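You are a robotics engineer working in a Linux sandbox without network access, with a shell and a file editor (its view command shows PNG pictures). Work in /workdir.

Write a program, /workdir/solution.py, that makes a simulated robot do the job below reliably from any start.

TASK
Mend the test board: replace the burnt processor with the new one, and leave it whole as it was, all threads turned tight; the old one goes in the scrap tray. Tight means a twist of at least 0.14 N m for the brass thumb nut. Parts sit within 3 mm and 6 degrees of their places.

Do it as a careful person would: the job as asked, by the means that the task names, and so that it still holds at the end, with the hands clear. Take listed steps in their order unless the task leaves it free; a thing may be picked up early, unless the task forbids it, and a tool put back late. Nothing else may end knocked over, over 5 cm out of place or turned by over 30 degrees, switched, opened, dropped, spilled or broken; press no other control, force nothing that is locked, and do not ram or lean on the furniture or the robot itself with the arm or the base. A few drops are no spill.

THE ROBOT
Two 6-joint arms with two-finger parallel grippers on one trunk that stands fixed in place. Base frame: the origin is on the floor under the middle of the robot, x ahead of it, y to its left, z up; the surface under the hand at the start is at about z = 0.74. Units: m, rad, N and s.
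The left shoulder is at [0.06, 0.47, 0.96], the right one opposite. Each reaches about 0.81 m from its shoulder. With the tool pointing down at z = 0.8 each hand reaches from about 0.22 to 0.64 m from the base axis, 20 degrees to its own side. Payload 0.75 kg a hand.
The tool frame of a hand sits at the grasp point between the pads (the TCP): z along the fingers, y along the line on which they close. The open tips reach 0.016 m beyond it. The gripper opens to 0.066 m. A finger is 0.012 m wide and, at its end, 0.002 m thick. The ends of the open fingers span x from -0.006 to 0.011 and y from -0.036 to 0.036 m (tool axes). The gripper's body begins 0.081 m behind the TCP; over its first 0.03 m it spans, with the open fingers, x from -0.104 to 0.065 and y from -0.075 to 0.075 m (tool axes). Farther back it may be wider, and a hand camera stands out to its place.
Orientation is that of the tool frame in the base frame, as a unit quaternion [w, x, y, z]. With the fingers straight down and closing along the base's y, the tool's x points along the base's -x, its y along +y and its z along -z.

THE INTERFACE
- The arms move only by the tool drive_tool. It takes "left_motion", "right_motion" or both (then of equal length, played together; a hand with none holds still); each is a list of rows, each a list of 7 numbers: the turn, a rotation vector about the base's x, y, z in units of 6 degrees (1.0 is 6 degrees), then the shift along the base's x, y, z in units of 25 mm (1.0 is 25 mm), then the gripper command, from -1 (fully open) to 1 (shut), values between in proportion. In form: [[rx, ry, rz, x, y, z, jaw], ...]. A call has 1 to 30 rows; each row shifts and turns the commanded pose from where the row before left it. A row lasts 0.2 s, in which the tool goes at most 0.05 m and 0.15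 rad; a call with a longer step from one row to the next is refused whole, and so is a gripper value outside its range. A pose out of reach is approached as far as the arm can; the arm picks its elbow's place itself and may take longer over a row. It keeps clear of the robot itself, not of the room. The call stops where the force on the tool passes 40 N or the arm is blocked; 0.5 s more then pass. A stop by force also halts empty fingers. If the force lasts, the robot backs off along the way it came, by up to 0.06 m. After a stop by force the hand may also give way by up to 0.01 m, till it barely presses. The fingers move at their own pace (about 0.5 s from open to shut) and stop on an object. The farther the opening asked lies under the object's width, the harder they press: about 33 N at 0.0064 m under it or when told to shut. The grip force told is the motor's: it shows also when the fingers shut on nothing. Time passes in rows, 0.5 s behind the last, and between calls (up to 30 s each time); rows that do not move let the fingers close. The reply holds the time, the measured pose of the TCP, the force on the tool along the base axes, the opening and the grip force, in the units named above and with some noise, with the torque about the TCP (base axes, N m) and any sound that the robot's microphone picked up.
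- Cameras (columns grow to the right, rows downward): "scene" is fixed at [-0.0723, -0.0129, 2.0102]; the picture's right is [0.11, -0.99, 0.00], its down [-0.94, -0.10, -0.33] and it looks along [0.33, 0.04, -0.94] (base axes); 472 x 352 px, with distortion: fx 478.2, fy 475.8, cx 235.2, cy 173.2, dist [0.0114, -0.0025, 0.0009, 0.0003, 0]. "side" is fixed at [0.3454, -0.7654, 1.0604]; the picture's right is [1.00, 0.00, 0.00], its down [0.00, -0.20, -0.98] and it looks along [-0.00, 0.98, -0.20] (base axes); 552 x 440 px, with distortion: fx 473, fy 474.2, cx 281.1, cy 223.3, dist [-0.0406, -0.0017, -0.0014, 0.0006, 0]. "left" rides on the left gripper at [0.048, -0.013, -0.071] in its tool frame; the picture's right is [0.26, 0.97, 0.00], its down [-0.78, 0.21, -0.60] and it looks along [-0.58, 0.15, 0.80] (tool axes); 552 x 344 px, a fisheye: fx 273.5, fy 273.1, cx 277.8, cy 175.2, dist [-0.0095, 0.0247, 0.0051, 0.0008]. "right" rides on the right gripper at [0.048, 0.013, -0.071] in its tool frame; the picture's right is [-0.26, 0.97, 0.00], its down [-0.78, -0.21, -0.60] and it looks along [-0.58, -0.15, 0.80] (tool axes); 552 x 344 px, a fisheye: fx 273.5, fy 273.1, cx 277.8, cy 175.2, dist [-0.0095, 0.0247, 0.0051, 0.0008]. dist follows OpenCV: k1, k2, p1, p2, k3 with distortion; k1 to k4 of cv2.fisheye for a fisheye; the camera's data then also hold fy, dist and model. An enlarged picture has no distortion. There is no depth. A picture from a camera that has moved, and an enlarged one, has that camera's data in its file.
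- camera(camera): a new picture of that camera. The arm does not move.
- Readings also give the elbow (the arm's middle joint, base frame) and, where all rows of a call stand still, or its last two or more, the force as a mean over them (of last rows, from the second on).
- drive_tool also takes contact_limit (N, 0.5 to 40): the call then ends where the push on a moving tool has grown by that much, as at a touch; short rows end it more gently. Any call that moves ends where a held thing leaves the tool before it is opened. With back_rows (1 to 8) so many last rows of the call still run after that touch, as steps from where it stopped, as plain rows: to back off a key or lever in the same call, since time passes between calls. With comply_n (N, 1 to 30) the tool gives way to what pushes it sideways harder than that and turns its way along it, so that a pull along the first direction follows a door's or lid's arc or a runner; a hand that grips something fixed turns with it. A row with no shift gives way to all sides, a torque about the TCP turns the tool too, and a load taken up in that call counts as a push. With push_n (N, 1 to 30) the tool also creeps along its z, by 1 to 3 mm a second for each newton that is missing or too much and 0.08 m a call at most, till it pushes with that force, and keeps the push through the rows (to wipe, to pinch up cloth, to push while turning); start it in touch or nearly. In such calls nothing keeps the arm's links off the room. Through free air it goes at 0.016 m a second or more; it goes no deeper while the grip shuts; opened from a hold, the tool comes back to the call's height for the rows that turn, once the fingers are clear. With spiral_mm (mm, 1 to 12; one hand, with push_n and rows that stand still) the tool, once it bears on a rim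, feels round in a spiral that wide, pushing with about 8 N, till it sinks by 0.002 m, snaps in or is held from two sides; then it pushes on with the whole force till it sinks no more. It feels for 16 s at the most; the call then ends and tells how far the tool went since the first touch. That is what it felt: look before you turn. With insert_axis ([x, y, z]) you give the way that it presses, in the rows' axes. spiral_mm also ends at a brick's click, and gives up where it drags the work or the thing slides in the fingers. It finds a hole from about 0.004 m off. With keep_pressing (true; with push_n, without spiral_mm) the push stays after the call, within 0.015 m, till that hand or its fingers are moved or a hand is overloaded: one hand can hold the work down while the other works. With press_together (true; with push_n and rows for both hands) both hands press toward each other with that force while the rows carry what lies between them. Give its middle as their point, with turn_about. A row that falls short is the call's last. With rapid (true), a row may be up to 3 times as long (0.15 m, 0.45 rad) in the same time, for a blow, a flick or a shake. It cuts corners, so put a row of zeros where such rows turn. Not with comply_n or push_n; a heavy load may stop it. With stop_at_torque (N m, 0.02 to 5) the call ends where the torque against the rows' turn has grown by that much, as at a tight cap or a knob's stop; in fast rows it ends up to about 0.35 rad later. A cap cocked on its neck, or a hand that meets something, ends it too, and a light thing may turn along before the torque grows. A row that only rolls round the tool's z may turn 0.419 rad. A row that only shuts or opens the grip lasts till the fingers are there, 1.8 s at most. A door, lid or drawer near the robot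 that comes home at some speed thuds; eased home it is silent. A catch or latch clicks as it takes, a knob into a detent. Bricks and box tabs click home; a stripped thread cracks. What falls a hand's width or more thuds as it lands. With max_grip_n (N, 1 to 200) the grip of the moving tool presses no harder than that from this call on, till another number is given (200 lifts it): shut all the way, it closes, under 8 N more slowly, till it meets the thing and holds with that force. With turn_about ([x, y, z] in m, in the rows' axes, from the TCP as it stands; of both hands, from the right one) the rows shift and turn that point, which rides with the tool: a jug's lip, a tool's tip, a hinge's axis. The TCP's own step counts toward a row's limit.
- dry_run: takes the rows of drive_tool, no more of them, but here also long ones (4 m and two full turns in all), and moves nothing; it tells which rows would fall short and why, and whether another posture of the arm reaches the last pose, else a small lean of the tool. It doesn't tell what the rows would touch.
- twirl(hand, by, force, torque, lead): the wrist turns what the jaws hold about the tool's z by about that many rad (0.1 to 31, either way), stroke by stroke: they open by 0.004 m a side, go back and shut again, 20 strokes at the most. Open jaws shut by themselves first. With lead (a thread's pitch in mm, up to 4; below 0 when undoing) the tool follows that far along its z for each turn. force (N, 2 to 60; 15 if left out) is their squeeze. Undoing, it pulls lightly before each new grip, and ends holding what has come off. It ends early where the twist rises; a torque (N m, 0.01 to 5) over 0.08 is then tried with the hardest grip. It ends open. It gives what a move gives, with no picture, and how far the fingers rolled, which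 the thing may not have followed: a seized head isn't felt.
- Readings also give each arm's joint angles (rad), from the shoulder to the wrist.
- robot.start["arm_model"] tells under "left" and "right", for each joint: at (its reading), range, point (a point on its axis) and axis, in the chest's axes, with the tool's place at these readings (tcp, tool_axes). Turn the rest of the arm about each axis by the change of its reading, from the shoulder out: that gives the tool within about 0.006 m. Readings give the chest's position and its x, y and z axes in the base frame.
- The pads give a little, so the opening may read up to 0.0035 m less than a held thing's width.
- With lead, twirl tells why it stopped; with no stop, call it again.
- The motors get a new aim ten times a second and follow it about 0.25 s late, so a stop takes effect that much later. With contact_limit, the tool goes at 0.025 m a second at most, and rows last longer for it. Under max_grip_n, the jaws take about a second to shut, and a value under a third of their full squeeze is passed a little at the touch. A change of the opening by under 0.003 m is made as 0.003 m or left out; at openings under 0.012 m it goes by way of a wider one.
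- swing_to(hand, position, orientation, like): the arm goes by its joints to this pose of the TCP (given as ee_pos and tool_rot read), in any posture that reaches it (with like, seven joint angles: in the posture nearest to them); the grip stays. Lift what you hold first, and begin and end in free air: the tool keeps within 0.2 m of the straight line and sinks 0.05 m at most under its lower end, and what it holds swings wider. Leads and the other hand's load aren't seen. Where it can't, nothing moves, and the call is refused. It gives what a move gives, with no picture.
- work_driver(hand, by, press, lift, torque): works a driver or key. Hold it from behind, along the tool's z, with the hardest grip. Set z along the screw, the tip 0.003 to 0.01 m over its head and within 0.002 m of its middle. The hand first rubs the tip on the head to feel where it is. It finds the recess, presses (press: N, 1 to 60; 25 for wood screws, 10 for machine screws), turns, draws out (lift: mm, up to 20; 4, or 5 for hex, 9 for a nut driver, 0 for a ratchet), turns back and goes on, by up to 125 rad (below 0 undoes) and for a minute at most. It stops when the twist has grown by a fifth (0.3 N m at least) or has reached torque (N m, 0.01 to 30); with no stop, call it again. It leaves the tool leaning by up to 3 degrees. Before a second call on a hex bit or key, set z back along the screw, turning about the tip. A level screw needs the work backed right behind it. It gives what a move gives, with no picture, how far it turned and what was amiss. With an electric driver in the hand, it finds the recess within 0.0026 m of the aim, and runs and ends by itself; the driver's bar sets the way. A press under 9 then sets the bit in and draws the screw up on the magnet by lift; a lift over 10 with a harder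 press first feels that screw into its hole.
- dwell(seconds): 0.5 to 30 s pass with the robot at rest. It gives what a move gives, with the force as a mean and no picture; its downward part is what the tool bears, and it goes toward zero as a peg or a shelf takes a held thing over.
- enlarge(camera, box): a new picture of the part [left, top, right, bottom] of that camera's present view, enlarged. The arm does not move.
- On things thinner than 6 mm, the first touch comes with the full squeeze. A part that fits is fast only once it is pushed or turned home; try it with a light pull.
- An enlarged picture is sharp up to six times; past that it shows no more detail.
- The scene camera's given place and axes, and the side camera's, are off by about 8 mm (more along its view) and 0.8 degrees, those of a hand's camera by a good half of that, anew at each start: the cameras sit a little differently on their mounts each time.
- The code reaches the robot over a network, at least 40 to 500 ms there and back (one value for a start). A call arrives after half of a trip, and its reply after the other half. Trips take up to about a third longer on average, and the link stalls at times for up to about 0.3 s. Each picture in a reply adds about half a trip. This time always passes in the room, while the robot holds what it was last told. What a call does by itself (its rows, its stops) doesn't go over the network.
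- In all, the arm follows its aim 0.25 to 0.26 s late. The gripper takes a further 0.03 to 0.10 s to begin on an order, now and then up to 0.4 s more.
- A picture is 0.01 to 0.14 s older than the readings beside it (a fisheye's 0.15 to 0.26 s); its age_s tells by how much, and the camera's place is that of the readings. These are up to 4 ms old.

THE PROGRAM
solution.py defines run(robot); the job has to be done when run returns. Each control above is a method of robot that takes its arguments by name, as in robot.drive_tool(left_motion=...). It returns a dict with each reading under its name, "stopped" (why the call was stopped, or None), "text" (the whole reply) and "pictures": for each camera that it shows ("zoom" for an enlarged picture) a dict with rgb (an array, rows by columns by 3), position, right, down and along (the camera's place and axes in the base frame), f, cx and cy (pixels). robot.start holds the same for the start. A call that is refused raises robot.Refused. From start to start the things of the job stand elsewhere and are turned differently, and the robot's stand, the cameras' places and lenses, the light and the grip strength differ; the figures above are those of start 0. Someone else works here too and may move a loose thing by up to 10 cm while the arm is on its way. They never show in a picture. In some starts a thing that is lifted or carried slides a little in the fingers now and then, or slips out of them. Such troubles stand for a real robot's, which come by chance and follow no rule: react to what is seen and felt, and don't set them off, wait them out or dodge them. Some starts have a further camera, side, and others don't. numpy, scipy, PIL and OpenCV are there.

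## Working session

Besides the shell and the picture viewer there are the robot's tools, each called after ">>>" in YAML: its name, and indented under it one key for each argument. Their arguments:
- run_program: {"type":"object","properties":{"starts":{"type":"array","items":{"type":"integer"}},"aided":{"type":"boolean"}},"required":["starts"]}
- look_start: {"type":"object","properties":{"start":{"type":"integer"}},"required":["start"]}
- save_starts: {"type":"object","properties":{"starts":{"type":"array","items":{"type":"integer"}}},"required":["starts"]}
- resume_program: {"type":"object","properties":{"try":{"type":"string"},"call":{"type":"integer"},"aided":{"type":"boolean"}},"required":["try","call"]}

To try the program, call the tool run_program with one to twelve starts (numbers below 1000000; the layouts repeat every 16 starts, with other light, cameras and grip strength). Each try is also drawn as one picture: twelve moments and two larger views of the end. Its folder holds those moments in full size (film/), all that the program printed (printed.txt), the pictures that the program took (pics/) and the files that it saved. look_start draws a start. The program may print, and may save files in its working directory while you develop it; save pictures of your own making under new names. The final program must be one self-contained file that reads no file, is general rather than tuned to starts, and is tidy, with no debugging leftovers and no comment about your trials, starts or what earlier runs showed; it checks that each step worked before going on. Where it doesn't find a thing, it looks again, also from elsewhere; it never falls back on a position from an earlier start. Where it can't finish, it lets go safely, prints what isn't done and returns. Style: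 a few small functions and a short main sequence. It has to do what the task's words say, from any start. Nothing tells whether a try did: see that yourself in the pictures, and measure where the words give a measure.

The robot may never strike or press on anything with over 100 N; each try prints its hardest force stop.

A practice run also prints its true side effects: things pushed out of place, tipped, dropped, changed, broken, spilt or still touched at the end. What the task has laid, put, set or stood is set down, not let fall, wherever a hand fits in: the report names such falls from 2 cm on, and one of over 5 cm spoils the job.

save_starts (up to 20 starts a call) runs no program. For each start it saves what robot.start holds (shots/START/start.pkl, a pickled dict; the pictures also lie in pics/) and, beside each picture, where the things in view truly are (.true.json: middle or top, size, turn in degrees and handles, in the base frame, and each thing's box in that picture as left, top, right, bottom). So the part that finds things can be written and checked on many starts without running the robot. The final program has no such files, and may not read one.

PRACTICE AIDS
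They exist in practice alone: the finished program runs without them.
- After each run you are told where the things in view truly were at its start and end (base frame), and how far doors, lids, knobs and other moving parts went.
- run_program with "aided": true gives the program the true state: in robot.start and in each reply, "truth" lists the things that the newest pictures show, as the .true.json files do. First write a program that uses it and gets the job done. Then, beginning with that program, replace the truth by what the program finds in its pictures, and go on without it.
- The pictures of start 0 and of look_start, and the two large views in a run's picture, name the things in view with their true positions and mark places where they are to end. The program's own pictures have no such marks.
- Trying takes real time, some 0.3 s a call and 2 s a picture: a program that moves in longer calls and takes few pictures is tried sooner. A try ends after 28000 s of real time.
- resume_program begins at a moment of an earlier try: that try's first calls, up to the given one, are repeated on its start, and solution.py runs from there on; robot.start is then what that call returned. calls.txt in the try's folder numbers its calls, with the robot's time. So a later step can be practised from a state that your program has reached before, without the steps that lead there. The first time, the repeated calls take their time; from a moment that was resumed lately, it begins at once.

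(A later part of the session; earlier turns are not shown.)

```bash
cd /workdir && cat src/a_base.py src/b_view.py
```

```text
"""Replace the burnt processor of the test board.

All places are given in the board's frame: the origin lies under the middle of the socket,
x runs from the memory slots to the ports, y along the clamp bar, and z is the base's height.
The hand cameras track the print on the circuit board, which tells where the hands truly are.
"""
from collections import Counter
from contextlib import suppress
from copy import copy
from itertools import cycle, product

import cv2
import numpy as np
from numpy.linalg import inv, norm
from scipy.ndimage import map_coordinates
from scipy.optimize import least_squares
from scipy.spatial.transform import Rotation

MM = 0.001
DEG = np.pi / 180
TABLE = 0.740
PCB = 0.754
PCB_SIDE = 0.170
TIP = 0.016
OPEN = 0.066
STROKE = 2.9
UP = np.array([0.0, 0, 1])
WORKPLACE = np.array([0.38, 0.1, TABLE])  # this and the robot's own measures are in the base frame
PLATFORM_FRONT, PLATFORM_TOP, COLUMN = 0.172, 0.832, 0.085


class Trouble(Exception):
    """A step that did not work."""


# ---------------------------------------------------------------- geometry

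def frame(place=(0, 0, 0), turn=(0, 0, 0)):
    pose = np.eye(4)
    pose[:3, :3] = cv2.Rodrigues(np.array(turn, float))[0]
    pose[:3, 3] = place
    return pose


def frame_of_axes(place, axes):
    return frame(place, Rotation.from_matrix(np.transpose(axes)).as_rotvec())


def upright(x, y, z, yaw=0.0):
    return frame((x, y, z), (0, 0, yaw))


def downward(x, y, z, yaw=0.0):
    """The tool with its fingers straight down; at yaw 0 they close along y."""
    return upright(x, y, z, yaw) @ np.diag([-1.0, 1, -1, 1])


def nudged(pose, shift=(0, 0, 0), turn=(0, 0, 0)):
    """The pose shifted, and turned about its own origin, along the fixed axes."""
    moved = frame(turn=turn) @ pose
    moved[:3, 3] = pose[:3, 3] + shift
    return moved


def raised(pose, height, way=UP):
    return nudged(pose, way / way[2] * height)


def at_height(pose, height, way=UP):
    return raised(pose, height - pose[2, 3], way)


def apart(one, other):
    """How far two poses lie apart, seen from above."""
    return norm(one[:2, 3] - other[:2, 3])


def tilt_of(pose):
    return np.arccos(np.clip(pose[2, 2], -1, 1))


def gap(goal, pose):
    """The turn and the shift that lead from pose to goal."""
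    turn = Rotation.from_matrix(goal[:3, :3] @ pose[:3, :3].T).as_rotvec()
    return np.r_[turn, goal[:3, 3] - pose[:3, 3]]


def carry(pose, points):
    return np.asarray(points) @ pose[:3, :3].T + pose[:3, 3]


def yaw_of(pose):
    return np.arctan2(-pose[0, 1], pose[1, 1])


def wrapped(angle, period=2 * np.pi):
    return (angle + period / 2) % period - period / 2


def cuboid(length, width, low, high):
    return np.array([[x * length / 2, y * width / 2, z]
                     for z in (high, low) for x, y in ((1, 1), (-1, 1), (-1, -1), (1, -1))])


def cylinder(radius, low, high):
    angles = np.arange(24) * 15 * DEG
    return np.array([[radius * np.cos(a), radius * np.sin(a), z] for z in (high, low) for a in angles])


def overlap(moving, fixed, margin):
    """How far some convex solids must be raised to pass over others, with a margin sideways."""
    def plan(corners, rim):
        return cv2.convexHull(np.float32(corners[:, None, :2] + cuboid(rim, rim, 0, 0)[:4, :2]).reshape(-1, 2) / MM)

    tops = [(plan(corners, 2 * margin), corners[:, 2].max()) for corners in fixed]
    bottoms = [(plan(corners, 0), corners[:, 2].min()) for corners in moving]
    return max(top - bottom for one, top in tops for other, bottom in bottoms
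               if cv2.intersectConvexConvex(one, other)[0] > 0)


def finger(width, side, length=0.02):
    """The corners of the end of a finger in the tool frame."""
    tip = np.array([[x, y, 16] for x in (-1.5, 8.5) for y in (0, 1.6)]) * MM
    back = np.array([[x, y, -4] for x in (-8.5, 12.4) for y in (1.9, 10.6)]) * MM
    return (np.r_[tip, tip + (back - tip) * length / 0.02] + (0, width / 2, 0)) * (1, side, 1)


def gripper(width):
    """Points on the outer edges of the gripper in the tool frame: fingers, rail, motor, camera and its box."""
    half = width / 2 / MM
    edges = [[(x, half + 2, 16), (4 * x, half + 27, -55), (3 * x, 76, -80), (3 * x, 76, -100), (4 * x, 30, -200)]
             for x in (-7, 7)] + [[(50, 25, -70), (66, 25, -85), (25, 25, -105)],
                                  [(-60, 20, -118), (-97, 20, -98), (-110, 20, -120)]]
    points = np.concatenate([np.linspace(a, b, 6) for edge in edges for a, b in zip(edge, edge[1:])])
    return np.r_[points, points * (1, -1, 1)] * MM


# ---------------------------------------------------------------- pictures

class View:
    """A picture with its lens and its camera's pose."""

    def __init__(self, picture, gain=1.0):
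        self.rgb = np.float32(picture["rgb"] * np.where(picture["rgb"] > 252, np.maximum(gain, 1), gain))
        self.focus = np.array([picture["f"], picture.get("fy", picture["f"])])
        self.centre = np.array([picture["cx"], picture["cy"]])
        self.model = picture.get("model")
        self.dist = picture.get("dist")
        self.pose = frame_of_axes(picture["position"], [picture[a] for a in ("right", "down", "along")])

    def project(self, points, pose=None):
        pose = self.pose if pose is None else pose
        local = (np.asarray(points) - pose[:3, 3]) @ pose[:3, :3]
        k = self.dist
        if self.model == "fisheye":
            radius = norm(local[..., :2], axis=-1, keepdims=True) + 1e-12
            angle = np.arctan2(radius, local[..., 2:])
            flat = local[..., :2] / radius * angle * np.polyval([k[3], k[2], k[1], k[0], 1], angle ** 2)
        else:
            flat = local[..., :2] / np.maximum(local[..., 2:], 1e-4)
            if self.model:
                flat = flat * np.polyval([k[1], k[0], 1], (flat ** 2).sum(-1, keepdims=True))
        return flat * self.focus + self.centre

    def scaled(self, factor):
        view = copy(self)
        view.rgb = cv2.resize(self.rgb, None, fx=factor, fy=factor, interpolation=cv2.INTER_AREA)
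        view.focus, view.centre = self.focus * factor, (self.centre + 0.5) * factor - 0.5
        return view

    def box_round(self, points):
        pixels = self.project(points)
        size = self.rgb.shape[1::-1]
        low = np.clip(pixels.min(0), 0, np.subtract(size, 40))
        return [int(v) for v in (*low, *np.clip(pixels.max(0), low + 40, size))]

    def silhouette(self, bodies):
        """The pixels that convex bodies cover."""
        mask = np.zeros(self.rgb.shape[:2], np.uint8)
        for corners in bodies:
            cv2.fillConvexPoly(mask, cv2.convexHull(np.rint(self.project(corners)).clip(-3000, 3000).astype(np.int32)), 1)
        return mask

    def without(self, mask):
        view = copy(self)
        view.rgb = np.where(mask[..., None], np.float32(np.nan), self.rgb)
        return view

    def flatten(self, grid):
        """The picture as it would lie on a grid of places; black where it shows nothing."""
        pixels = np.clip(self.project(grid), -9, 9999).astype(np.float32)
        return cv2.remap(self.rgb, pixels, None, cv2.INTER_CUBIC)

    def balance(self):
        """The gains that take the colour cast out, by the grey mat round the board."""
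        places = grid(upright(0, 0, TABLE), 0.125, 2 * MM)
        colours = self.flatten(places)
        grey = np.median(colours[(abs(places[..., :2]).max(-1) > 0.1) & colours.any(-1)], 0)
        return grey[1] / grey * (0.96, 1, 1.02)


def grid(pose, half, step):
    """Square-spaced places on the xy plane of a pose; rows run along x."""
    along = np.arange(-round(half / step), round(half / step) + 1) * step
    return carry(pose, np.stack(np.broadcast_arrays(along[:, None], along[None, :], 0.0), -1))


def spacing(places):
    return norm(places[1, 0] - places[0, 0])


def blurred(image, sigma):
    return cv2.GaussianBlur(image.astype(np.float32), (0, 0), sigma)


def grainy(image, amount):
    """The image with a fine chequer on it, so that its blank parts match no pattern."""
    return np.float32(image + amount * (np.indices(image.shape).sum(0) % 2))


def redness(rgb):
    return rgb[..., 0] - (rgb[..., 1] + rgb[..., 2]) / 2


def is_red(rgb):
    red, green, blue = np.moveaxis(rgb + 4, -1, 0)
    return (red > 1.25 * green) & (red > 1.15 * blue) & (green < 1.35 * blue)


def contours(mask):
    return cv2.findContours(np.uint8(mask), cv2.RETR_EXTERNAL, cv2.CHAIN_APPROX_SIMPLE)[0]


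def depths(mask):
    return cv2.distanceTransform(np.uint8(mask), cv2.DIST_L2, 5)


def blobs(mask, places, bridge, stout=0.0):
    """The smallest rectangles round a mask's patches, less what is thinner than stout: (pose, length, width, fill)."""
    step = spacing(places)
    mask = cv2.morphologyEx(np.uint8(mask), cv2.MORPH_CLOSE, np.ones((bridge, bridge)))
    cv2.drawContours(mask, contours(mask), -1, 1, cv2.FILLED)
    found, radius = [], stout / 2 / step
    for contour in contours(depths(depths(mask) <= radius) <= radius):
        corners = places[contour[:, 0, 1], contour[:, 0, 0]]
        (x, y), sides, angle = cv2.minAreaRect(corners[:, :2].astype(np.float32))
        if min(sides) > 2 * step:
            yaw = wrapped((angle + 90 * (sides[1] > sides[0])) * DEG, np.pi)
            fill = cv2.contourArea(cv2.convexHull(contour)) * step ** 2 / np.prod(sides)
            found.append((upright(x, y, corners[0, 2], yaw), max(sides) + step, min(sides) + step, fill))
    return found


def trace(score, corners, reach):
    """Points on the hull of corners, with the nearby places where the score falls most steeply."""
    hull = cv2.convexHull(corners.astype(np.float32), returnPoints=False)[:, 0]
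    first, second = hull, np.roll(hull, -1)
    lengths = norm(corners[second] - corners[first], axis=1)
    spots = np.linspace(0, lengths.sum(), 200, endpoint=False) + 0.5
    edge = np.minimum(np.searchsorted(np.cumsum(lengths), spots), len(hull) - 1)
    share = (1 - (np.cumsum(lengths)[edge] - spots) / lengths[edge])[:, None]
    mix = np.eye(len(corners))[first[edge]] * (1 - share) + np.eye(len(corners))[second[edge]] * share
    normals = (corners[second] - corners[first])[edge, ::-1] * (1, -1) / lengths[edge, None]
    steps = np.arange(-reach - 1, reach + 1.1, 0.5)
    probes = (mix @ corners)[:, None] + steps[None, :, None] * normals[:, None]
    profile = map_coordinates(score, [probes[..., 1], probes[..., 0]], order=1, cval=np.nan)
    fall = np.nan_to_num(profile[:, :-2] - profile[:, 2:])
    best = (fall * (1 - 0.5 * (steps[1:-1] / (reach + 1)) ** 2))[:, 1:-1].argmax(1) + 1
    before, peak, after = (fall[np.arange(len(best)), best + d] for d in (-1, 0, 1))
    offset = steps[best + 1] + np.clip((after - before) / (4 * (2 * peak - before - after) + 1e-6), -0.5, 0.5)
    seen = np.isfinite(profile[:, len(steps) // 2])
    sharp = seen & (peak > max(1.0, 0.2 * np.percentile(peak[seen], 70) if seen.any() else 0))
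    return mix[sharp], normals[sharp], ((mix @ corners) * normals).sum(1)[sharp] + offset[sharp], seen.sum()


def fit_outlines(scores, shapes, spread, reaches):
    """Fit convex outlines to the edges of score pictures.

    shapes(x) gives the corners in each picture; spread is how far x may lie from zero.
    Returns x and the share of the visible outline that lies on an edge.
    """
    x = np.zeros(len(spread))

    def misses(x):
        return np.concatenate([((mix @ corners) * normals).sum(1) - found
                               for corners, (mix, normals, found, _) in zip(shapes(x * spread), traces)])

    for reach in reaches:
        traces = [trace(score, corners, reach) for score, corners in zip(scores, shapes(x * spread))]
        soft = max(reach / 4, 0.7)
        x = least_squares(lambda x: np.r_[softened(misses(x), soft), 3 * soft * x], x, max_nfev=12).x
    return x * spread, (abs(misses(x)) < 1.5).sum() / max(sum(t[3] for t in traces), 60)


def softened(misses, scale):
    """Residuals whose squares grow only slowly beyond scale."""
    return np.sign(misses) * scale * np.sqrt(np.log1p((misses / scale) ** 2))


# ---------------------------------------------------------------- the board as a landmark

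MAP_STEP = 0.4 * MM
MAP = grid(upright(0, 0, PCB), 0.12, MAP_STEP)
PATCH = 16


def print_of(flat):
    """The fine print of the circuit board in a flattened picture, and where it is seen."""
    seen = cv2.morphologyEx(is_red(blurred(flat, 2.5)).astype(np.uint8), cv2.MORPH_CLOSE, np.ones((7, 7)))
    seen = cv2.erode(seen, np.ones((5, 5))) & cv2.erode(np.uint8(flat.any(-1)), np.ones((13, 13)))
    light = np.log(np.maximum(flat[..., 1] + 0.3 * flat[..., 0], 0) + 10)
    return np.clip(blurred(light, 1.0) - blurred(light, 3), -0.15, 0.15) * seen, seen


def match_print(view, known, reach):
    """Places on the board, and the pixels at which the view shows them."""
    fine, seen = print_of(view.flatten(MAP))
    known = grainy(np.pad(known, reach), 0.01)
    pairs = []
    for row in range(PATCH, len(fine) - PATCH, PATCH):
        for col in range(PATCH, len(fine) - PATCH, PATCH):
            patch = np.s_[row - PATCH:row + PATCH + 1, col - PATCH:col + PATCH + 1]
            if seen[patch].mean() < 0.7:
                continue
            around = known[row - PATCH:row + PATCH + 1 + 2 * reach, col - PATCH:col + PATCH + 1 + 2 * reach]
            likeness = cv2.matchTemplate(around, fine[patch], cv2.TM_CCOEFF_NORMED)
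            _, top, _, (j, i) = cv2.minMaxLoc(likeness)
            if top > 0.35 and 0 < min(i, j) and max(i, j) < 2 * reach:
                sides = np.array([likeness[i - 1:i + 2:2, j], likeness[i, j - 1:j + 2:2]])
                peak = (i, j) + (sides[:, 1] - sides[:, 0]) / (4 * top - 2 * sides.sum(1) + 1e-9)
                pairs.append([row, col, *(peak - reach + (row, col))])
    if len(pairs) < 12:
        return None
    pairs = np.array(pairs)
    agree = cv2.findHomography(pairs[:, :2], pairs[:, 2:], cv2.RANSAC, 1 + reach / 60, maxIters=8000)[1]
    if agree is None or agree.sum() < 12:
        return None
    shown, true = (MAP[0, 0] + np.c_[p, np.zeros(len(p))] * MAP_STEP
                   for p in np.hsplit(pairs[agree[:, 0] > 0], 2))
    return true, view.project(shown)


class Bench:
    """The fixed camera, tied to the board, the map of the board's print, and the loose parts."""

    def __init__(self, robot):
        self.robot = robot
        self.base = self.shift = np.eye(4)
        self.overview = self.known = self.gain = None
        self.parts = []

    def map_board(self):
        self.overview = View(self.robot.camera(camera="scene")["pictures"]["scene"])
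        self.base = self.shift = inv(self.outline_board())
        self.overview.pose = self.shift @ self.overview.pose
        self.gain = self.overview.balance()
        self.align()
        quarters = [self.zoom(carry(upright(x, y, PCB), cuboid(0.1, 0.1, 0, 0)))
                    for x in (-0.042, 0.042) for y in (-0.042, 0.042)]
        prints, seen = zip(*(print_of(view.flatten(MAP)) for view in quarters))
        self.known = (sum(prints) / np.maximum(sum(seen), 1)).astype(np.float32)

    def bears(self, pose):
        """Whether a place lies on the bench, between the robot's platform and the things at the back."""
        return (inv(self.base) @ pose)[0, 3] > PLATFORM_FRONT and pose[0, 3] < 0.15

    def zoom(self, points):
        reply = self.robot.enlarge(camera="scene", box=self.overview.box_round(points))
        view = View(reply["pictures"]["zoom"], self.gain)
        view.pose = self.shift @ view.pose
        return view

    def outline_board(self):
        places = grid(upright(0.45, 0, PCB), 0.6, 2.5 * MM)
        reds = blobs(is_red(self.overview.flatten(places)), places, bridge=7)
        squares = [(abs(length - PCB_SIDE) + abs(width - PCB_SIDE) + 0.03 * (1 - fill), pose)
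                   for pose, length, width, fill in reds]
        miss, pose = min(squares, key=lambda s: s[0], default=(1, None))
        if miss > 0.04:
            raise Trouble("the test board is not in sight")
        return upright(pose[0, 3], pose[1, 3], 0, wrapped(yaw_of(pose), np.pi / 2))

    def align(self):
        """Correct the camera's pose so that the circuit board's outline fits."""
        slab = cuboid(PCB_SIDE, PCB_SIDE, -1.6 * MM, 0)
        view = self.zoom(carry(upright(0, 0, PCB), slab * 1.12))

        def lying(x):
            return frame(x[:3] + (0, 0, PCB), x[3:])

        x, match = fit_outlines([blurred(redness(view.rgb), 0.8)], lambda x: [view.project(carry(lying(x), slab))],
                                np.array([0.01, 0.01, 0.02, 0.01, 0.01, 0.05]), (10, 5, 3, 2))
        if match < 0.6:
            raise Trouble("the outline of the test board is hidden")
        correction = upright(0, 0, PCB) @ inv(lying(x))
        self.shift = correction @ self.shift
        self.overview.pose = correction @ self.overview.pose
```

>>> run_program:
  starts: [400,401,402,403,404,405,406,407,408,409]

```text
start 400: the program ran to its end; ended at 1239 s after 1143 calls; force stops 0; side effects: none; picture: runs/067_start400/film.png
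truly, at the start (base frame, m): new processor middle [0.267, 0.008, 0.755], turned -86.0 degrees; finned aluminium block middle [0.412, 0.112, 0.78], turned -90.0 degrees; black clamp bar middle [0.412, 0.112, 0.773], turned -90.0 degrees; brass thumb nut middle [0.412, 0.172, 0.788], turned -90.0 degrees; brass thumb nut middle [0.412, 0.052, 0.788], turned -90.0 degrees; rig scrap top [0.437, -0.088, 0.744], turned -90.0 degrees; pink chip rest middle [0.267, 0.008, 0.746], turned -86.0 degrees; swab tube middle [0.315, 0.507, 0.781], turned -90.0 degrees; scrap tray middle [0.437, -0.088, 0.751], turned -90.0 degrees; pink chip rest middle [0.262, 0.317, 0.746], turned -90.0 degrees; black blower middle [0.267, -0.265, 0.745], turned -98.0 degrees; disk caddy middle [0.387, -0.263, 0.745], turned -87.0 degrees; green swab lid middle [0.315, 0.563, 0.748], turned -90.0 degrees; yellow dusting brush middle [0.315, 0.62, 0.785], turned -90.0 degrees; white cleaning caddy middle [0.5, 0.64, 0.754], turned -90.0 degrees; test board leaflet middle [0.689, 0.059, 0.873], turned -72.0 degrees
truly, at the end (base frame, m): new processor middle [0.412, 0.112, 0.761], turned -90.0 degrees; finned aluminium block middle [0.412, 0.112, 0.78], turned -90.0 degrees; black clamp bar middle [0.413, 0.111, 0.774], turned -90.0 degrees; brass thumb nut middle [0.412, 0.172, 0.789], turned 41.0 degrees; brass thumb nut middle [0.412, 0.052, 0.788], turned 16.0 degrees; burnt processor middle [0.43, -0.08, 0.746], turned -89.0 degrees; rig scrap top [0.436, -0.087, 0.744], turned -90.0 degrees; swab tube middle [0.315, 0.507, 0.781], turned -90.0 degrees; yellow dusting brush middle [0.315, 0.62, 0.785], turned -90.0 degrees; green swab lid middle [0.315, 0.563, 0.748], turned -90.0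 degrees; blue main board middle [0.327, -0.41, 0.748], turned -88.0 degrees; orange spray cap middle [0.315, 0.675, 0.752], turned -90.0 degrees; blue spray bottle middle [0.315, 0.735, 0.793], turned -90.0 degrees; pink chip rest middle [0.262, 0.317, 0.746], turned -90.0 degrees; pink cooler rest middle [0.497, -0.36, 0.748], turned -90.0 degrees; black blower middle [0.267, -0.265, 0.745], turned -98.0 degrees
Trouble: the right nut does not catch its thread

start 401: the program ran to its end; ended at 1445 s after 1095 calls; force stops 0; side effects: none; picture: runs/067_start401/film.png
truly, at the start (base frame, m): new processor middle [0.31, 0.062, 0.755], turned -91.0 degrees; finned aluminium block middle [0.412, 0.212, 0.78], turned -90.0 degrees; black clamp bar middle [0.412, 0.212, 0.773], turned -90.0 degrees; brass thumb nut middle [0.412, 0.272, 0.788], turned -90.0 degrees; brass thumb nut middle [0.412, 0.152, 0.788], turned -90.0 degrees; rig scrap top [0.424, 0.036, 0.744], turned 24.0 degrees; pink chip rest middle [0.31, 0.062, 0.746], turned -91.0 degrees; scrap tray middle [0.424, 0.036, 0.751], turned 24.0 degrees; disk caddy middle [0.387, -0.163, 0.745], turned -87.0 degrees; black blower middle [0.267, -0.165, 0.745], turned -98.0 degrees; pink chip rest middle [0.262, 0.417, 0.746], turned -90.0 degrees; swab tube middle [0.315, 0.607, 0.781], turned -90.0 degrees; test board leaflet middle [0.655, 0.116, 0.873], turned -88.0 degrees; copper heat pipe middle [0.497, -0.258, 0.753], turned -90.0 degrees; green swab lid middle [0.315, 0.663, 0.748], turned -90.0 degrees; pink cooler rest middle [0.497, -0.26, 0.748], turned -90.0 degrees
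truly, at the end (base frame, m): new processor middle [0.412, 0.212, 0.761], turned -90.0 degrees; finned aluminium block middle [0.412, 0.212, 0.78], turned -90.0 degrees; black clamp bar middle [0.413, 0.211, 0.774], turned -90.0 degrees; brass thumb nut middle [0.412, 0.272, 0.789], turned -104.0 degrees; brass thumb nut middle [0.412, 0.152, 0.788], turned -53.0 degrees; burnt processor middle [0.418, 0.043, 0.746], turned -66.0 degrees; rig scrap top [0.424, 0.036, 0.744], turned 24.0 degrees; swab tube middle [0.315, 0.607, 0.781], turned -90.0 degrees; pink chip rest middle [0.262, 0.417, 0.746], turned -90.0 degrees; green swab lid middle [0.315, 0.663, 0.748], turned -90.0 degrees; yellow dusting brush middle [0.315, 0.72, 0.785], turned -90.0 degrees; blue main board middle [0.327, -0.31, 0.748], turned -88.0 degrees; orange spray cap middle [0.315, 0.775, 0.752], turned -90.0 degrees; blue spray bottle middle [0.315, 0.835, 0.793], turned -90.0 degrees; white cleaning caddy middle [0.5, 0.74, 0.754], turned -90.0 degrees; right lid hinge middle [0.597, -0.365, 0.766], turned -85.0 degrees
Trouble: the left nut does not catch its thread

start 402: the program ran to its end; ended at 1402 s after 1034 calls; force stops 0; side effects: none; picture: runs/067_start402/film.png
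truly, at the start (base frame, m): new processor middle [0.342, 0.041, 0.755], turned -93.0 degrees; finned aluminium block middle [0.462, 0.212, 0.78], turned -90.0 degrees; black clamp bar middle [0.462, 0.212, 0.773], turned -90.0 degrees; brass thumb nut middle [0.462, 0.272, 0.788], turned -90.0 degrees; brass thumb nut middle [0.462, 0.152, 0.788], turned -90.0 degrees; rig scrap top [0.487, 0.012, 0.744], turned -90.0 degrees; pink chip rest middle [0.342, 0.041, 0.746], turned -93.0 degrees; black blower middle [0.317, -0.165, 0.745], turned -98.0 degrees; scrap tray middle [0.487, 0.012, 0.751], turned -90.0 degrees; disk caddy middle [0.437, -0.163, 0.745], turned -87.0 degrees; pink chip rest middle [0.312, 0.417, 0.746], turned -90.0 degrees; swab tube middle [0.365, 0.607, 0.781], turned -90.0 degrees; copper heat pipe middle [0.547, -0.258, 0.753], turned -90.0 degrees; blue main board middle [0.377, -0.31, 0.748], turned -88.0 degrees; pink cooler rest middle [0.547, -0.26, 0.748], turned -90.0 degrees; test board leaflet middle [0.69, 0.195, 0.873], turned -91.0 degrees
truly, at the end (base frame, m): new processor middle [0.462, 0.213, 0.761], turned -91.0 degrees; finned aluminium block middle [0.462, 0.212, 0.78], turned -90.0 degrees; black clamp bar middle [0.463, 0.212, 0.774], turned -90.0 degrees; brass thumb nut middle [0.462, 0.272, 0.789], turned 63.0 degrees; brass thumb nut middle [0.462, 0.152, 0.788], turned -110.0 degrees; burnt processor middle [0.482, 0.02, 0.746], turned -91.0 degrees; rig scrap top [0.487, 0.012, 0.744], turned -90.0 degrees; swab tube middle [0.365, 0.607, 0.781], turned -90.0 degrees; pink chip rest middle [0.312, 0.417, 0.746], turned -90.0 degrees; green swab lid middle [0.365, 0.663, 0.748], turned -90.0 degrees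; yellow dusting brush middle [0.365, 0.72, 0.785], turned -90.0 degrees; blue main board middle [0.377, -0.31, 0.748], turned -88.0 degrees; orange spray cap middle [0.365, 0.775, 0.752], turned -90.0 degrees; blue spray bottle middle [0.365, 0.835, 0.793], turned -90.0 degrees; black blower middle [0.317, -0.165, 0.745], turned -98.0 degrees

start 403: the program ran to its end; ended at 1689 s after 1116 calls; force stops 0; side effects: none; picture: runs/067_start403/film.png
truly, at the start (base frame, m): new processor middle [0.273, -0.03, 0.755], turned -61.0 degrees; finned aluminium block middle [0.412, 0.112, 0.78], turned -90.0 degrees; black clamp bar middle [0.412, 0.112, 0.773], turned -90.0 degrees; brass thumb nut middle [0.412, 0.172, 0.788], turned -90.0 degrees; brass thumb nut middle [0.412, 0.052, 0.788], turned -90.0 degrees; rig scrap top [0.437, -0.088, 0.744], turned -90.0 degrees; pink chip rest middle [0.273, -0.03, 0.746], turned -61.0 degrees; scrap tray middle [0.437, -0.088, 0.751], turned -90.0 degrees; swab tube middle [0.315, 0.507, 0.781], turned -90.0 degrees; pink chip rest middle [0.262, 0.317, 0.746], turned -90.0 degrees; disk caddy middle [0.387, -0.263, 0.745], turned -87.0 degrees; black blower middle [0.267, -0.265, 0.745], turned -98.0 degrees; green swab lid middle [0.315, 0.563, 0.748], turned -90.0 degrees; test board leaflet middle [0.627, 0.028, 0.873], turned -91.0 degrees; copper heat pipe middle [0.497, -0.358, 0.753], turned -90.0 degrees; yellow dusting brush middle [0.315, 0.62, 0.785], turned -90.0 degrees
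truly, at the end (base frame, m): new processor middle [0.273, -0.03, 0.755], turned -61.0 degrees; finned aluminium block middle [0.26, 0.152, 0.757], turned -90.0 degrees; black clamp bar middle [0.26, 0.152, 0.75], turned -90.0 degrees; brass thumb nut middle [0.373, 0.246, 0.75], turned 79.0 degrees; brass thumb nut middle [0.34, -0.021, 0.75], turned 68.0 degrees; burnt processor middle [0.406, 0.012, 0.747], turned 90.0 degrees; rig scrap top [0.437, -0.088, 0.744], turned -90.0 degrees; swab tube middle [0.315, 0.507, 0.781], turned -90.0 degrees; yellow dusting brush middle [0.315, 0.62, 0.785], turned -90.0 degrees; green swab lid middle [0.315, 0.563, 0.748], turned -90.0 degrees; blue main board middle [0.327, -0.41, 0.748], turned -88.0 degrees; orange spray cap middle [0.315, 0.675, 0.752], turned -90.0 degrees; blue spray bottle middle [0.315, 0.735, 0.793], turned -90.0 degrees; pink chip rest middle [0.262, 0.317, 0.746], turned -90.0 degrees; pink cooler rest middle [0.497, -0.36, 0.748], turned -90.0 degrees; black blower middle [0.267, -0.265, 0.745], turned -98.0 degrees
Trouble: stopped in row 9 (left hand): the held thing left the tool; the commanded pose is now the measured one
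Trouble: the burnt processor is nowhere to be seen
Trouble: the burnt processor is nowhere to be seen
Trouble: the burnt processor is nowhere to be seen
Trouble: the burnt processor is nowhere to be seen
Trouble: the burnt processor is nowhere to be seen
Trouble: the burnt processor is nowhere to be seen
Trouble: the burnt processor is nowhere to be seen
Trouble: the burnt processor is nowhere to be seen
Trouble: the burnt processor is nowhere to be seen
Not done: put the burnt processor in the scrap tray; fit the new processor; fit the finned block with its bar; fit the left nut; fit the right nut; tighten the right nut; tighten the left nut; check that the right nut is still tight; take the hands away

start 404: the program ran to its end; ended at 1811 s after 1164 calls; force stops 0; side effects: none; picture: runs/067_start404/film.png
truly, at the start (base frame, m): new processor middle [0.299, -0.094, 0.755], turned -99.0 degrees; finned aluminium block middle [0.412, 0.112, 0.78], turned -90.0 degrees; black clamp bar middle [0.412, 0.112, 0.773], turned -90.0 degrees; brass thumb nut middle [0.412, 0.172, 0.788], turned -90.0 degrees; brass thumb nut middle [0.412, 0.052, 0.788], turned -90.0 degrees; rig scrap top [0.417, -0.092, 0.744], turned 161.0 degrees; pink chip rest middle [0.299, -0.094, 0.746], turned -99.0 degrees; scrap tray middle [0.417, -0.092, 0.751], turned 161.0 degrees; disk caddy middle [0.387, -0.263, 0.745], turned -87.0 degrees; black blower middle [0.267, -0.265, 0.745], turned -98.0 degrees; pink chip rest middle [0.262, 0.317, 0.746], turned -90.0 degrees; copper heat pipe middle [0.497, -0.358, 0.753], turned -90.0 degrees; swab tube middle [0.315, 0.507, 0.781], turned -90.0 degrees; test board leaflet middle [0.714, 0.01,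 0.873], turned -84.0 degrees; pink cooler rest middle [0.497, -0.36, 0.748], turned -90.0 degrees; blue main board middle [0.327, -0.41, 0.748], turned -88.0 degrees
truly, at the end (base frame, m): new processor middle [0.412, 0.112, 0.761], turned -90.0 degrees; finned aluminium block middle [0.412, 0.112, 0.78], turned -90.0 degrees; black clamp bar middle [0.413, 0.112, 0.774], turned -90.0 degrees; brass thumb nut middle [0.412, 0.172, 0.789], turned 78.0 degrees; brass thumb nut middle [0.412, 0.052, 0.788], turned -117.0 degrees; burnt processor middle [0.412, -0.084, 0.746], turned -109.0 degrees; rig scrap top [0.417, -0.092, 0.744], turned 161.0 degrees; swab tube middle [0.315, 0.507, 0.781], turned -90.0 degrees; yellow dusting brush middle [0.315, 0.62, 0.785], turned -90.0 degrees; green swab lid middle [0.315, 0.563, 0.748], turned -90.0 degrees; blue main board middle [0.327, -0.41, 0.748], turned -88.0 degrees; orange spray cap middle [0.315, 0.675, 0.752], turned -90.0 degrees; blue spray bottle middle [0.315, 0.735, 0.793], turned -90.0 degrees; pink chip rest middle [0.262, 0.317, 0.746], turned -90.0 degrees; black blower middle [0.267, -0.265, 0.745], turned -98.0 degrees; pink cooler rest middle [0.497, -0.36, 0.748], turned -90.0 degrees

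start 405: the program ran to its end; ended at 1479 s after 1203 calls; force stops 0; side effects: none; picture: runs/067_start405/film.png
truly, at the start (base frame, m): new processor middle [0.303, -0.056, 0.755], turned -69.0 degrees; finned aluminium block middle [0.412, 0.112, 0.78], turned -90.0 degrees; black clamp bar middle [0.412, 0.112, 0.773], turned -90.0 degrees; brass thumb nut middle [0.412, 0.172, 0.788], turned -90.0 degrees; brass thumb nut middle [0.412, 0.052, 0.788], turned -90.0 degrees; rig scrap top [0.408, -0.061, 0.744], turned -83.0 degrees; pink chip rest middle [0.303, -0.056, 0.746], turned -69.0 degrees; scrap tray middle [0.408, -0.061, 0.751], turned -83.0 degrees; pink chip rest middle [0.262, 0.317, 0.746], turned -90.0 degrees; disk caddy middle [0.387, -0.263, 0.745], turned -87.0 degrees; black blower middle [0.267, -0.265, 0.745], turned -98.0 degrees; test board leaflet middle [0.65, 0.011, 0.873], turned -104.0 degrees; swab tube middle [0.315, 0.507, 0.781], turned -90.0 degrees; copper heat pipe middle [0.497, -0.358, 0.753], turned -90.0 degrees; pink cooler rest middle [0.497, -0.36, 0.748], turned -90.0 degrees; blue main board middle [0.327, -0.41, 0.748], turned -88.0 degrees
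truly, at the end (base frame, m): new processor middle [0.412, 0.112, 0.761], turned -90.0 degrees; finned aluminium block middle [0.412, 0.112, 0.78], turned -90.0 degrees; black clamp bar middle [0.413, 0.112, 0.774], turned -90.0 degrees; brass thumb nut middle [0.412, 0.172, 0.789], turned 37.0 degrees; brass thumb nut middle [0.412, 0.052, 0.788], turned -111.0 degrees; burnt processor middle [0.403, -0.054, 0.746], turned -83.0 degrees; rig scrap top [0.408, -0.061, 0.744], turned -83.0 degrees; swab tube middle [0.315, 0.507, 0.781], turned -90.0 degrees; yellow dusting brush middle [0.315, 0.62, 0.785], turned -90.0 degrees; green swab lid middle [0.315, 0.563, 0.748], turned -90.0 degrees; blue main board middle [0.327, -0.41, 0.748], turned -88.0 degrees; orange spray cap middle [0.315, 0.675, 0.752], turned -90.0 degrees; blue spray bottle middle [0.315, 0.735, 0.793], turned -90.0 degrees; pink chip rest middle [0.262, 0.317, 0.746], turned -90.0 degrees; pink cooler rest middle [0.497, -0.36, 0.748], turned -90.0 degrees; black blower middle [0.267, -0.265, 0.745], turned -98.0 degrees
Trouble: the right nut is not as it should be

start 406: the program ran to its end; ended at 1455 s after 1159 calls; force stops 0; side effects: none; picture: runs/067_start406/film.png
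truly, at the start (base frame, m): new processor middle [0.311, -0.234, 0.755], turned -104.0 degrees; finned aluminium block middle [0.462, -0.038, 0.78], turned -90.0 degrees; black clamp bar middle [0.462, -0.038, 0.773], turned -90.0 degrees; brass thumb nut middle [0.462, 0.022, 0.788], turned -90.0 degrees; brass thumb nut middle [0.462, -0.098, 0.788], turned -90.0 degrees; rig scrap top [0.457, -0.213, 0.744], turned -103.0 degrees; pink chip rest middle [0.311, -0.234, 0.746], turned -104.0 degrees; pink chip rest middle [0.312, 0.167, 0.746], turned -90.0 degrees; scrap tray middle [0.457, -0.213, 0.751], turned -103.0 degrees; black blower middle [0.317, -0.415, 0.745], turned -98.0 degrees; disk caddy middle [0.437, -0.413, 0.745], turned -87.0 degrees; swab tube middle [0.365, 0.357, 0.781], turned -90.0 degrees; green swab lid middle [0.365, 0.413, 0.748], turned -90.0 degrees; copper heat pipe middle [0.547, -0.508, 0.753], turned -90.0 degrees; test board leaflet middle [0.742, -0.147, 0.873], turned -92.0 degrees; yellow dusting brush middle [0.365, 0.47, 0.785], turned -90.0 degrees
truly, at the end (base frame, m): new processor middle [0.462, -0.038, 0.761], turned -90.0 degrees; finned aluminium block middle [0.462, -0.038, 0.78], turned -90.0 degrees; black clamp bar middle [0.463, -0.038, 0.774], turned -90.0 degrees; brass thumb nut middle [0.462, 0.022, 0.789], turned 90.0 degrees; brass thumb nut middle [0.462, -0.098, 0.788], turned -137.0 degrees; burnt processor middle [0.447, -0.223, 0.746], turned -102.0 degrees; rig scrap top [0.457, -0.213, 0.744], turned -103.0 degrees; yellow dusting brush middle [0.365, 0.47, 0.785], turned -90.0 degrees; blue spray bottle middle [0.365, 0.585, 0.793], turned -90.0 degrees; orange spray cap middle [0.365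, 0.525, 0.752], turned -90.0 degrees; blue main board middle [0.377, -0.56, 0.748], turned -88.0 degrees; black blower middle [0.317, -0.415, 0.745], turned -98.0 degrees; swab tube middle [0.365, 0.357, 0.781], turned -90.0 degrees; green swab lid middle [0.365, 0.413, 0.748], turned -90.0 degrees; disk caddy middle [0.437, -0.413, 0.745], turned -87.0 degrees; copper heat pipe middle [0.547, -0.508, 0.753], turned -90.0 degrees
Trouble: the clamp bar does not sit in its place

start 407: the program ran to its end; ended at 1228 s after 1146 calls; force stops 0; side effects: none; picture: runs/067_start407/film.png
truly, at the start (base frame, m): new processor middle [0.284, 0.05, 0.755], turned -80.0 degrees; finned aluminium block middle [0.462, 0.162, 0.78], turned -90.0 degrees; black clamp bar middle [0.462, 0.162, 0.773], turned -90.0 degrees; brass thumb nut middle [0.462, 0.222, 0.788], turned -90.0 degrees; brass thumb nut middle [0.462, 0.102, 0.788], turned -90.0 degrees; rig scrap top [0.471, -0.03, 0.744], turned -80.0 degrees; black blower middle [0.317, -0.215, 0.745], turned -98.0 degrees; scrap tray middle [0.471, -0.03, 0.751], turned -80.0 degrees; pink chip rest middle [0.284, 0.05, 0.746], turned -80.0 degrees; pink chip rest middle [0.312, 0.367, 0.746], turned -90.0 degrees; disk caddy middle [0.437, -0.213, 0.745], turned -87.0 degrees; copper heat pipe middle [0.547, -0.308, 0.753], turned -90.0 degrees; blue main board middle [0.377, -0.36, 0.748], turned -88.0 degrees; swab tube middle [0.365, 0.557, 0.781], turned -90.0 degrees; pink cooler rest middle [0.547, -0.31, 0.748], turned -90.0 degrees
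truly, at the end (base frame, m): new processor middle [0.462, 0.163, 0.761], turned -91.0 degrees; finned aluminium block middle [0.462, 0.162, 0.78], turned -90.0 degrees; black clamp bar middle [0.463, 0.161, 0.773], turned -90.0 degrees; brass thumb nut middle [0.462, 0.222, 0.789], turned 1.0 degrees; brass thumb nut middle [0.462, 0.102, 0.788], turned 66.0 degrees; burnt processor middle [0.465, -0.025, 0.746], turned -80.0 degrees; rig scrap top [0.471, -0.03, 0.744], turned -80.0 degrees; swab tube middle [0.365, 0.557, 0.781], turned -90.0 degrees; yellow dusting brush middle [0.365, 0.67, 0.785], turned -90.0 degrees; green swab lid middle [0.365, 0.613, 0.748], turned -90.0 degrees; pink chip rest middle [0.312, 0.367, 0.746], turned -90.0 degrees; blue main board middle [0.377, -0.36, 0.748], turned -88.0 degrees; orange spray cap middle [0.365, 0.725, 0.752], turned -90.0 degrees; blue spray bottle middle [0.365, 0.785, 0.793], turned -90.0 degrees; black blower middle [0.317, -0.215, 0.745], turned -98.0 degrees; pink cooler rest middle [0.547, -0.31, 0.748], turned -90.0 degrees
Trouble: stopped in row 18 (left hand): the held thing left the tool; the commanded pose is now the measured one

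start 408: the program ran to its end; ended at 1228 s after 1045 calls; force stops 0; side effects: none; picture: runs/067_start408/film.png
truly, at the start (base frame, m): new processor middle [0.294, 0.01, 0.755], turned -100.0 degrees; finned aluminium block middle [0.412, 0.162, 0.78], turned -90.0 degrees; black clamp bar middle [0.412, 0.162, 0.773], turned -90.0 degrees; brass thumb nut middle [0.412, 0.222, 0.788], turned -90.0 degrees; brass thumb nut middle [0.412, 0.102, 0.788], turned -90.0 degrees; rig scrap top [0.437, -0.038, 0.744], turned -90.0 degrees; pink chip rest middle [0.294, 0.01, 0.746], turned -100.0 degrees; scrap tray middle [0.437, -0.038, 0.751], turned -90.0 degrees; disk caddy middle [0.387, -0.213, 0.745], turned -87.0 degrees; black blower middle [0.267, -0.215, 0.745], turned -98.0 degrees; pink chip rest middle [0.262, 0.367, 0.746], turned -90.0 degrees; copper heat pipe middle [0.497, -0.308, 0.753], turned -90.0 degrees; test board leaflet middle [0.69, 0.202, 0.873], turned -75.0 degrees; pink cooler rest middle [0.497, -0.31, 0.748], turned -90.0 degrees; swab tube middle [0.315, 0.557, 0.781], turned -90.0 degrees; blue main board middle [0.327, -0.36, 0.748], turned -88.0 degrees
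truly, at the end (base frame, m): new processor middle [0.412, 0.162, 0.761], turned -90.0 degrees; finned aluminium block middle [0.412, 0.162, 0.78], turned -90.0 degrees; black clamp bar middle [0.413, 0.163, 0.774], turned -90.0 degrees; brass thumb nut middle [0.412, 0.222, 0.789], turned 44.0 degrees; brass thumb nut middle [0.412, 0.102, 0.788], turned -60.0 degrees; burnt processor middle [0.429, -0.028, 0.746], turned -90.0 degrees; rig scrap top [0.436, -0.037, 0.744], turned -90.0 degrees; swab tube middle [0.315, 0.557, 0.781], turned -90.0 degrees; yellow dusting brush middle [0.315, 0.67, 0.785], turned -90.0 degrees; green swab lid middle [0.315, 0.613, 0.748], turned -90.0 degrees; blue main board middle [0.327, -0.36, 0.748], turned -88.0 degrees; pink chip rest middle [0.262, 0.367, 0.746], turned -90.0 degrees; orange spray cap middle [0.315, 0.725, 0.752], turned -90.0 degrees; blue spray bottle middle [0.315, 0.785, 0.793], turned -90.0 degrees; pink cooler rest middle [0.497, -0.31, 0.748], turned -90.0 degrees; white cleaning caddy middle [0.5, 0.69, 0.754], turned -90.0 degrees

start 409: the program ran to its end; ended at 1442 s after 1111 calls; force stops 0; side effects: none; picture: runs/067_start409/film.png
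truly, at the start (base frame, m): new processor middle [0.297, -0.04, 0.755], turned -92.0 degrees; finned aluminium block middle [0.412, 0.112, 0.78], turned -90.0 degrees; black clamp bar middle [0.412, 0.112, 0.773], turned -90.0 degrees; brass thumb nut middle [0.412, 0.172, 0.788], turned -90.0 degrees; brass thumb nut middle [0.412, 0.052, 0.788], turned -90.0 degrees; rig scrap top [0.424, -0.088, 0.744], turned -56.0 degrees; pink chip rest middle [0.262, 0.317, 0.746], turned -90.0 degrees; pink chip rest middle [0.297, -0.04, 0.746], turned -92.0 degrees; scrap tray middle [0.424, -0.088, 0.751], turned -56.0 degrees; black blower middle [0.267, -0.265, 0.745], turned -98.0 degrees; disk caddy middle [0.387, -0.263, 0.745], turned -87.0 degrees; test board leaflet middle [0.679, 0.022, 0.873], turned -96.0 degrees; swab tube middle [0.315, 0.507, 0.781], turned -90.0 degrees
truly, at the end (base frame, m): new processor middle [0.297, -0.04, 0.755], turned -92.0 degrees; finned aluminium block middle [0.257, 0.153, 0.757], turned -91.0 degrees; black clamp bar middle [0.257, 0.152, 0.75], turned -91.0 degrees; brass thumb nut middle [0.373, 0.246, 0.75], turned 70.0 degrees; brass thumb nut middle [0.285, 0.023, 0.75], turned 69.0 degrees; burnt processor middle [0.405, 0.089, 0.765], turned 99.0 degrees; rig scrap top [0.424, -0.088, 0.744], turned -56.0 degrees; swab tube middle [0.315, 0.507, 0.781], turned -90.0 degrees; yellow dusting brush middle [0.315, 0.62, 0.785], turned -90.0 degrees; green swab lid middle [0.315, 0.563, 0.748], turned -90.0 degrees; blue main board middle [0.327, -0.41, 0.748], turned -88.0 degrees; pink chip rest middle [0.262, 0.317, 0.746], turned -90.0 degrees; pink cooler rest middle [0.497, -0.36, 0.748], turned -90.0 degrees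; black blower middle [0.267, -0.265, 0.745], turned -98.0 degrees; white cleaning caddy middle [0.5, 0.64, 0.754], turned -90.0 degrees; disk caddy middle [0.387, -0.263, 0.745], turned -87.0 degrees
Trouble: stopped in row 7 (left hand): the held thing left the tool; the commanded pose is now the measured one
Trouble: the burnt processor is nowhere to be seen
Trouble: the burnt processor is nowhere to be seen
Trouble: the burnt processor is nowhere to be seen
Trouble: the burnt processor is nowhere to be seen
Trouble: the burnt processor is nowhere to be seen
Trouble: the burnt processor is nowhere to be seen
Trouble: the burnt processor is nowhere to be seen
Trouble: the burnt processor is nowhere to be seen
Trouble: the burnt processor is nowhere to be seen
Not done: put the burnt processor in the scrap tray; fit the new processor; fit the finned block with its bar; fit the left nut; fit the right nut; tighten the right nut; tighten the left nut; check that the right nut is still tight; take the hands away
```

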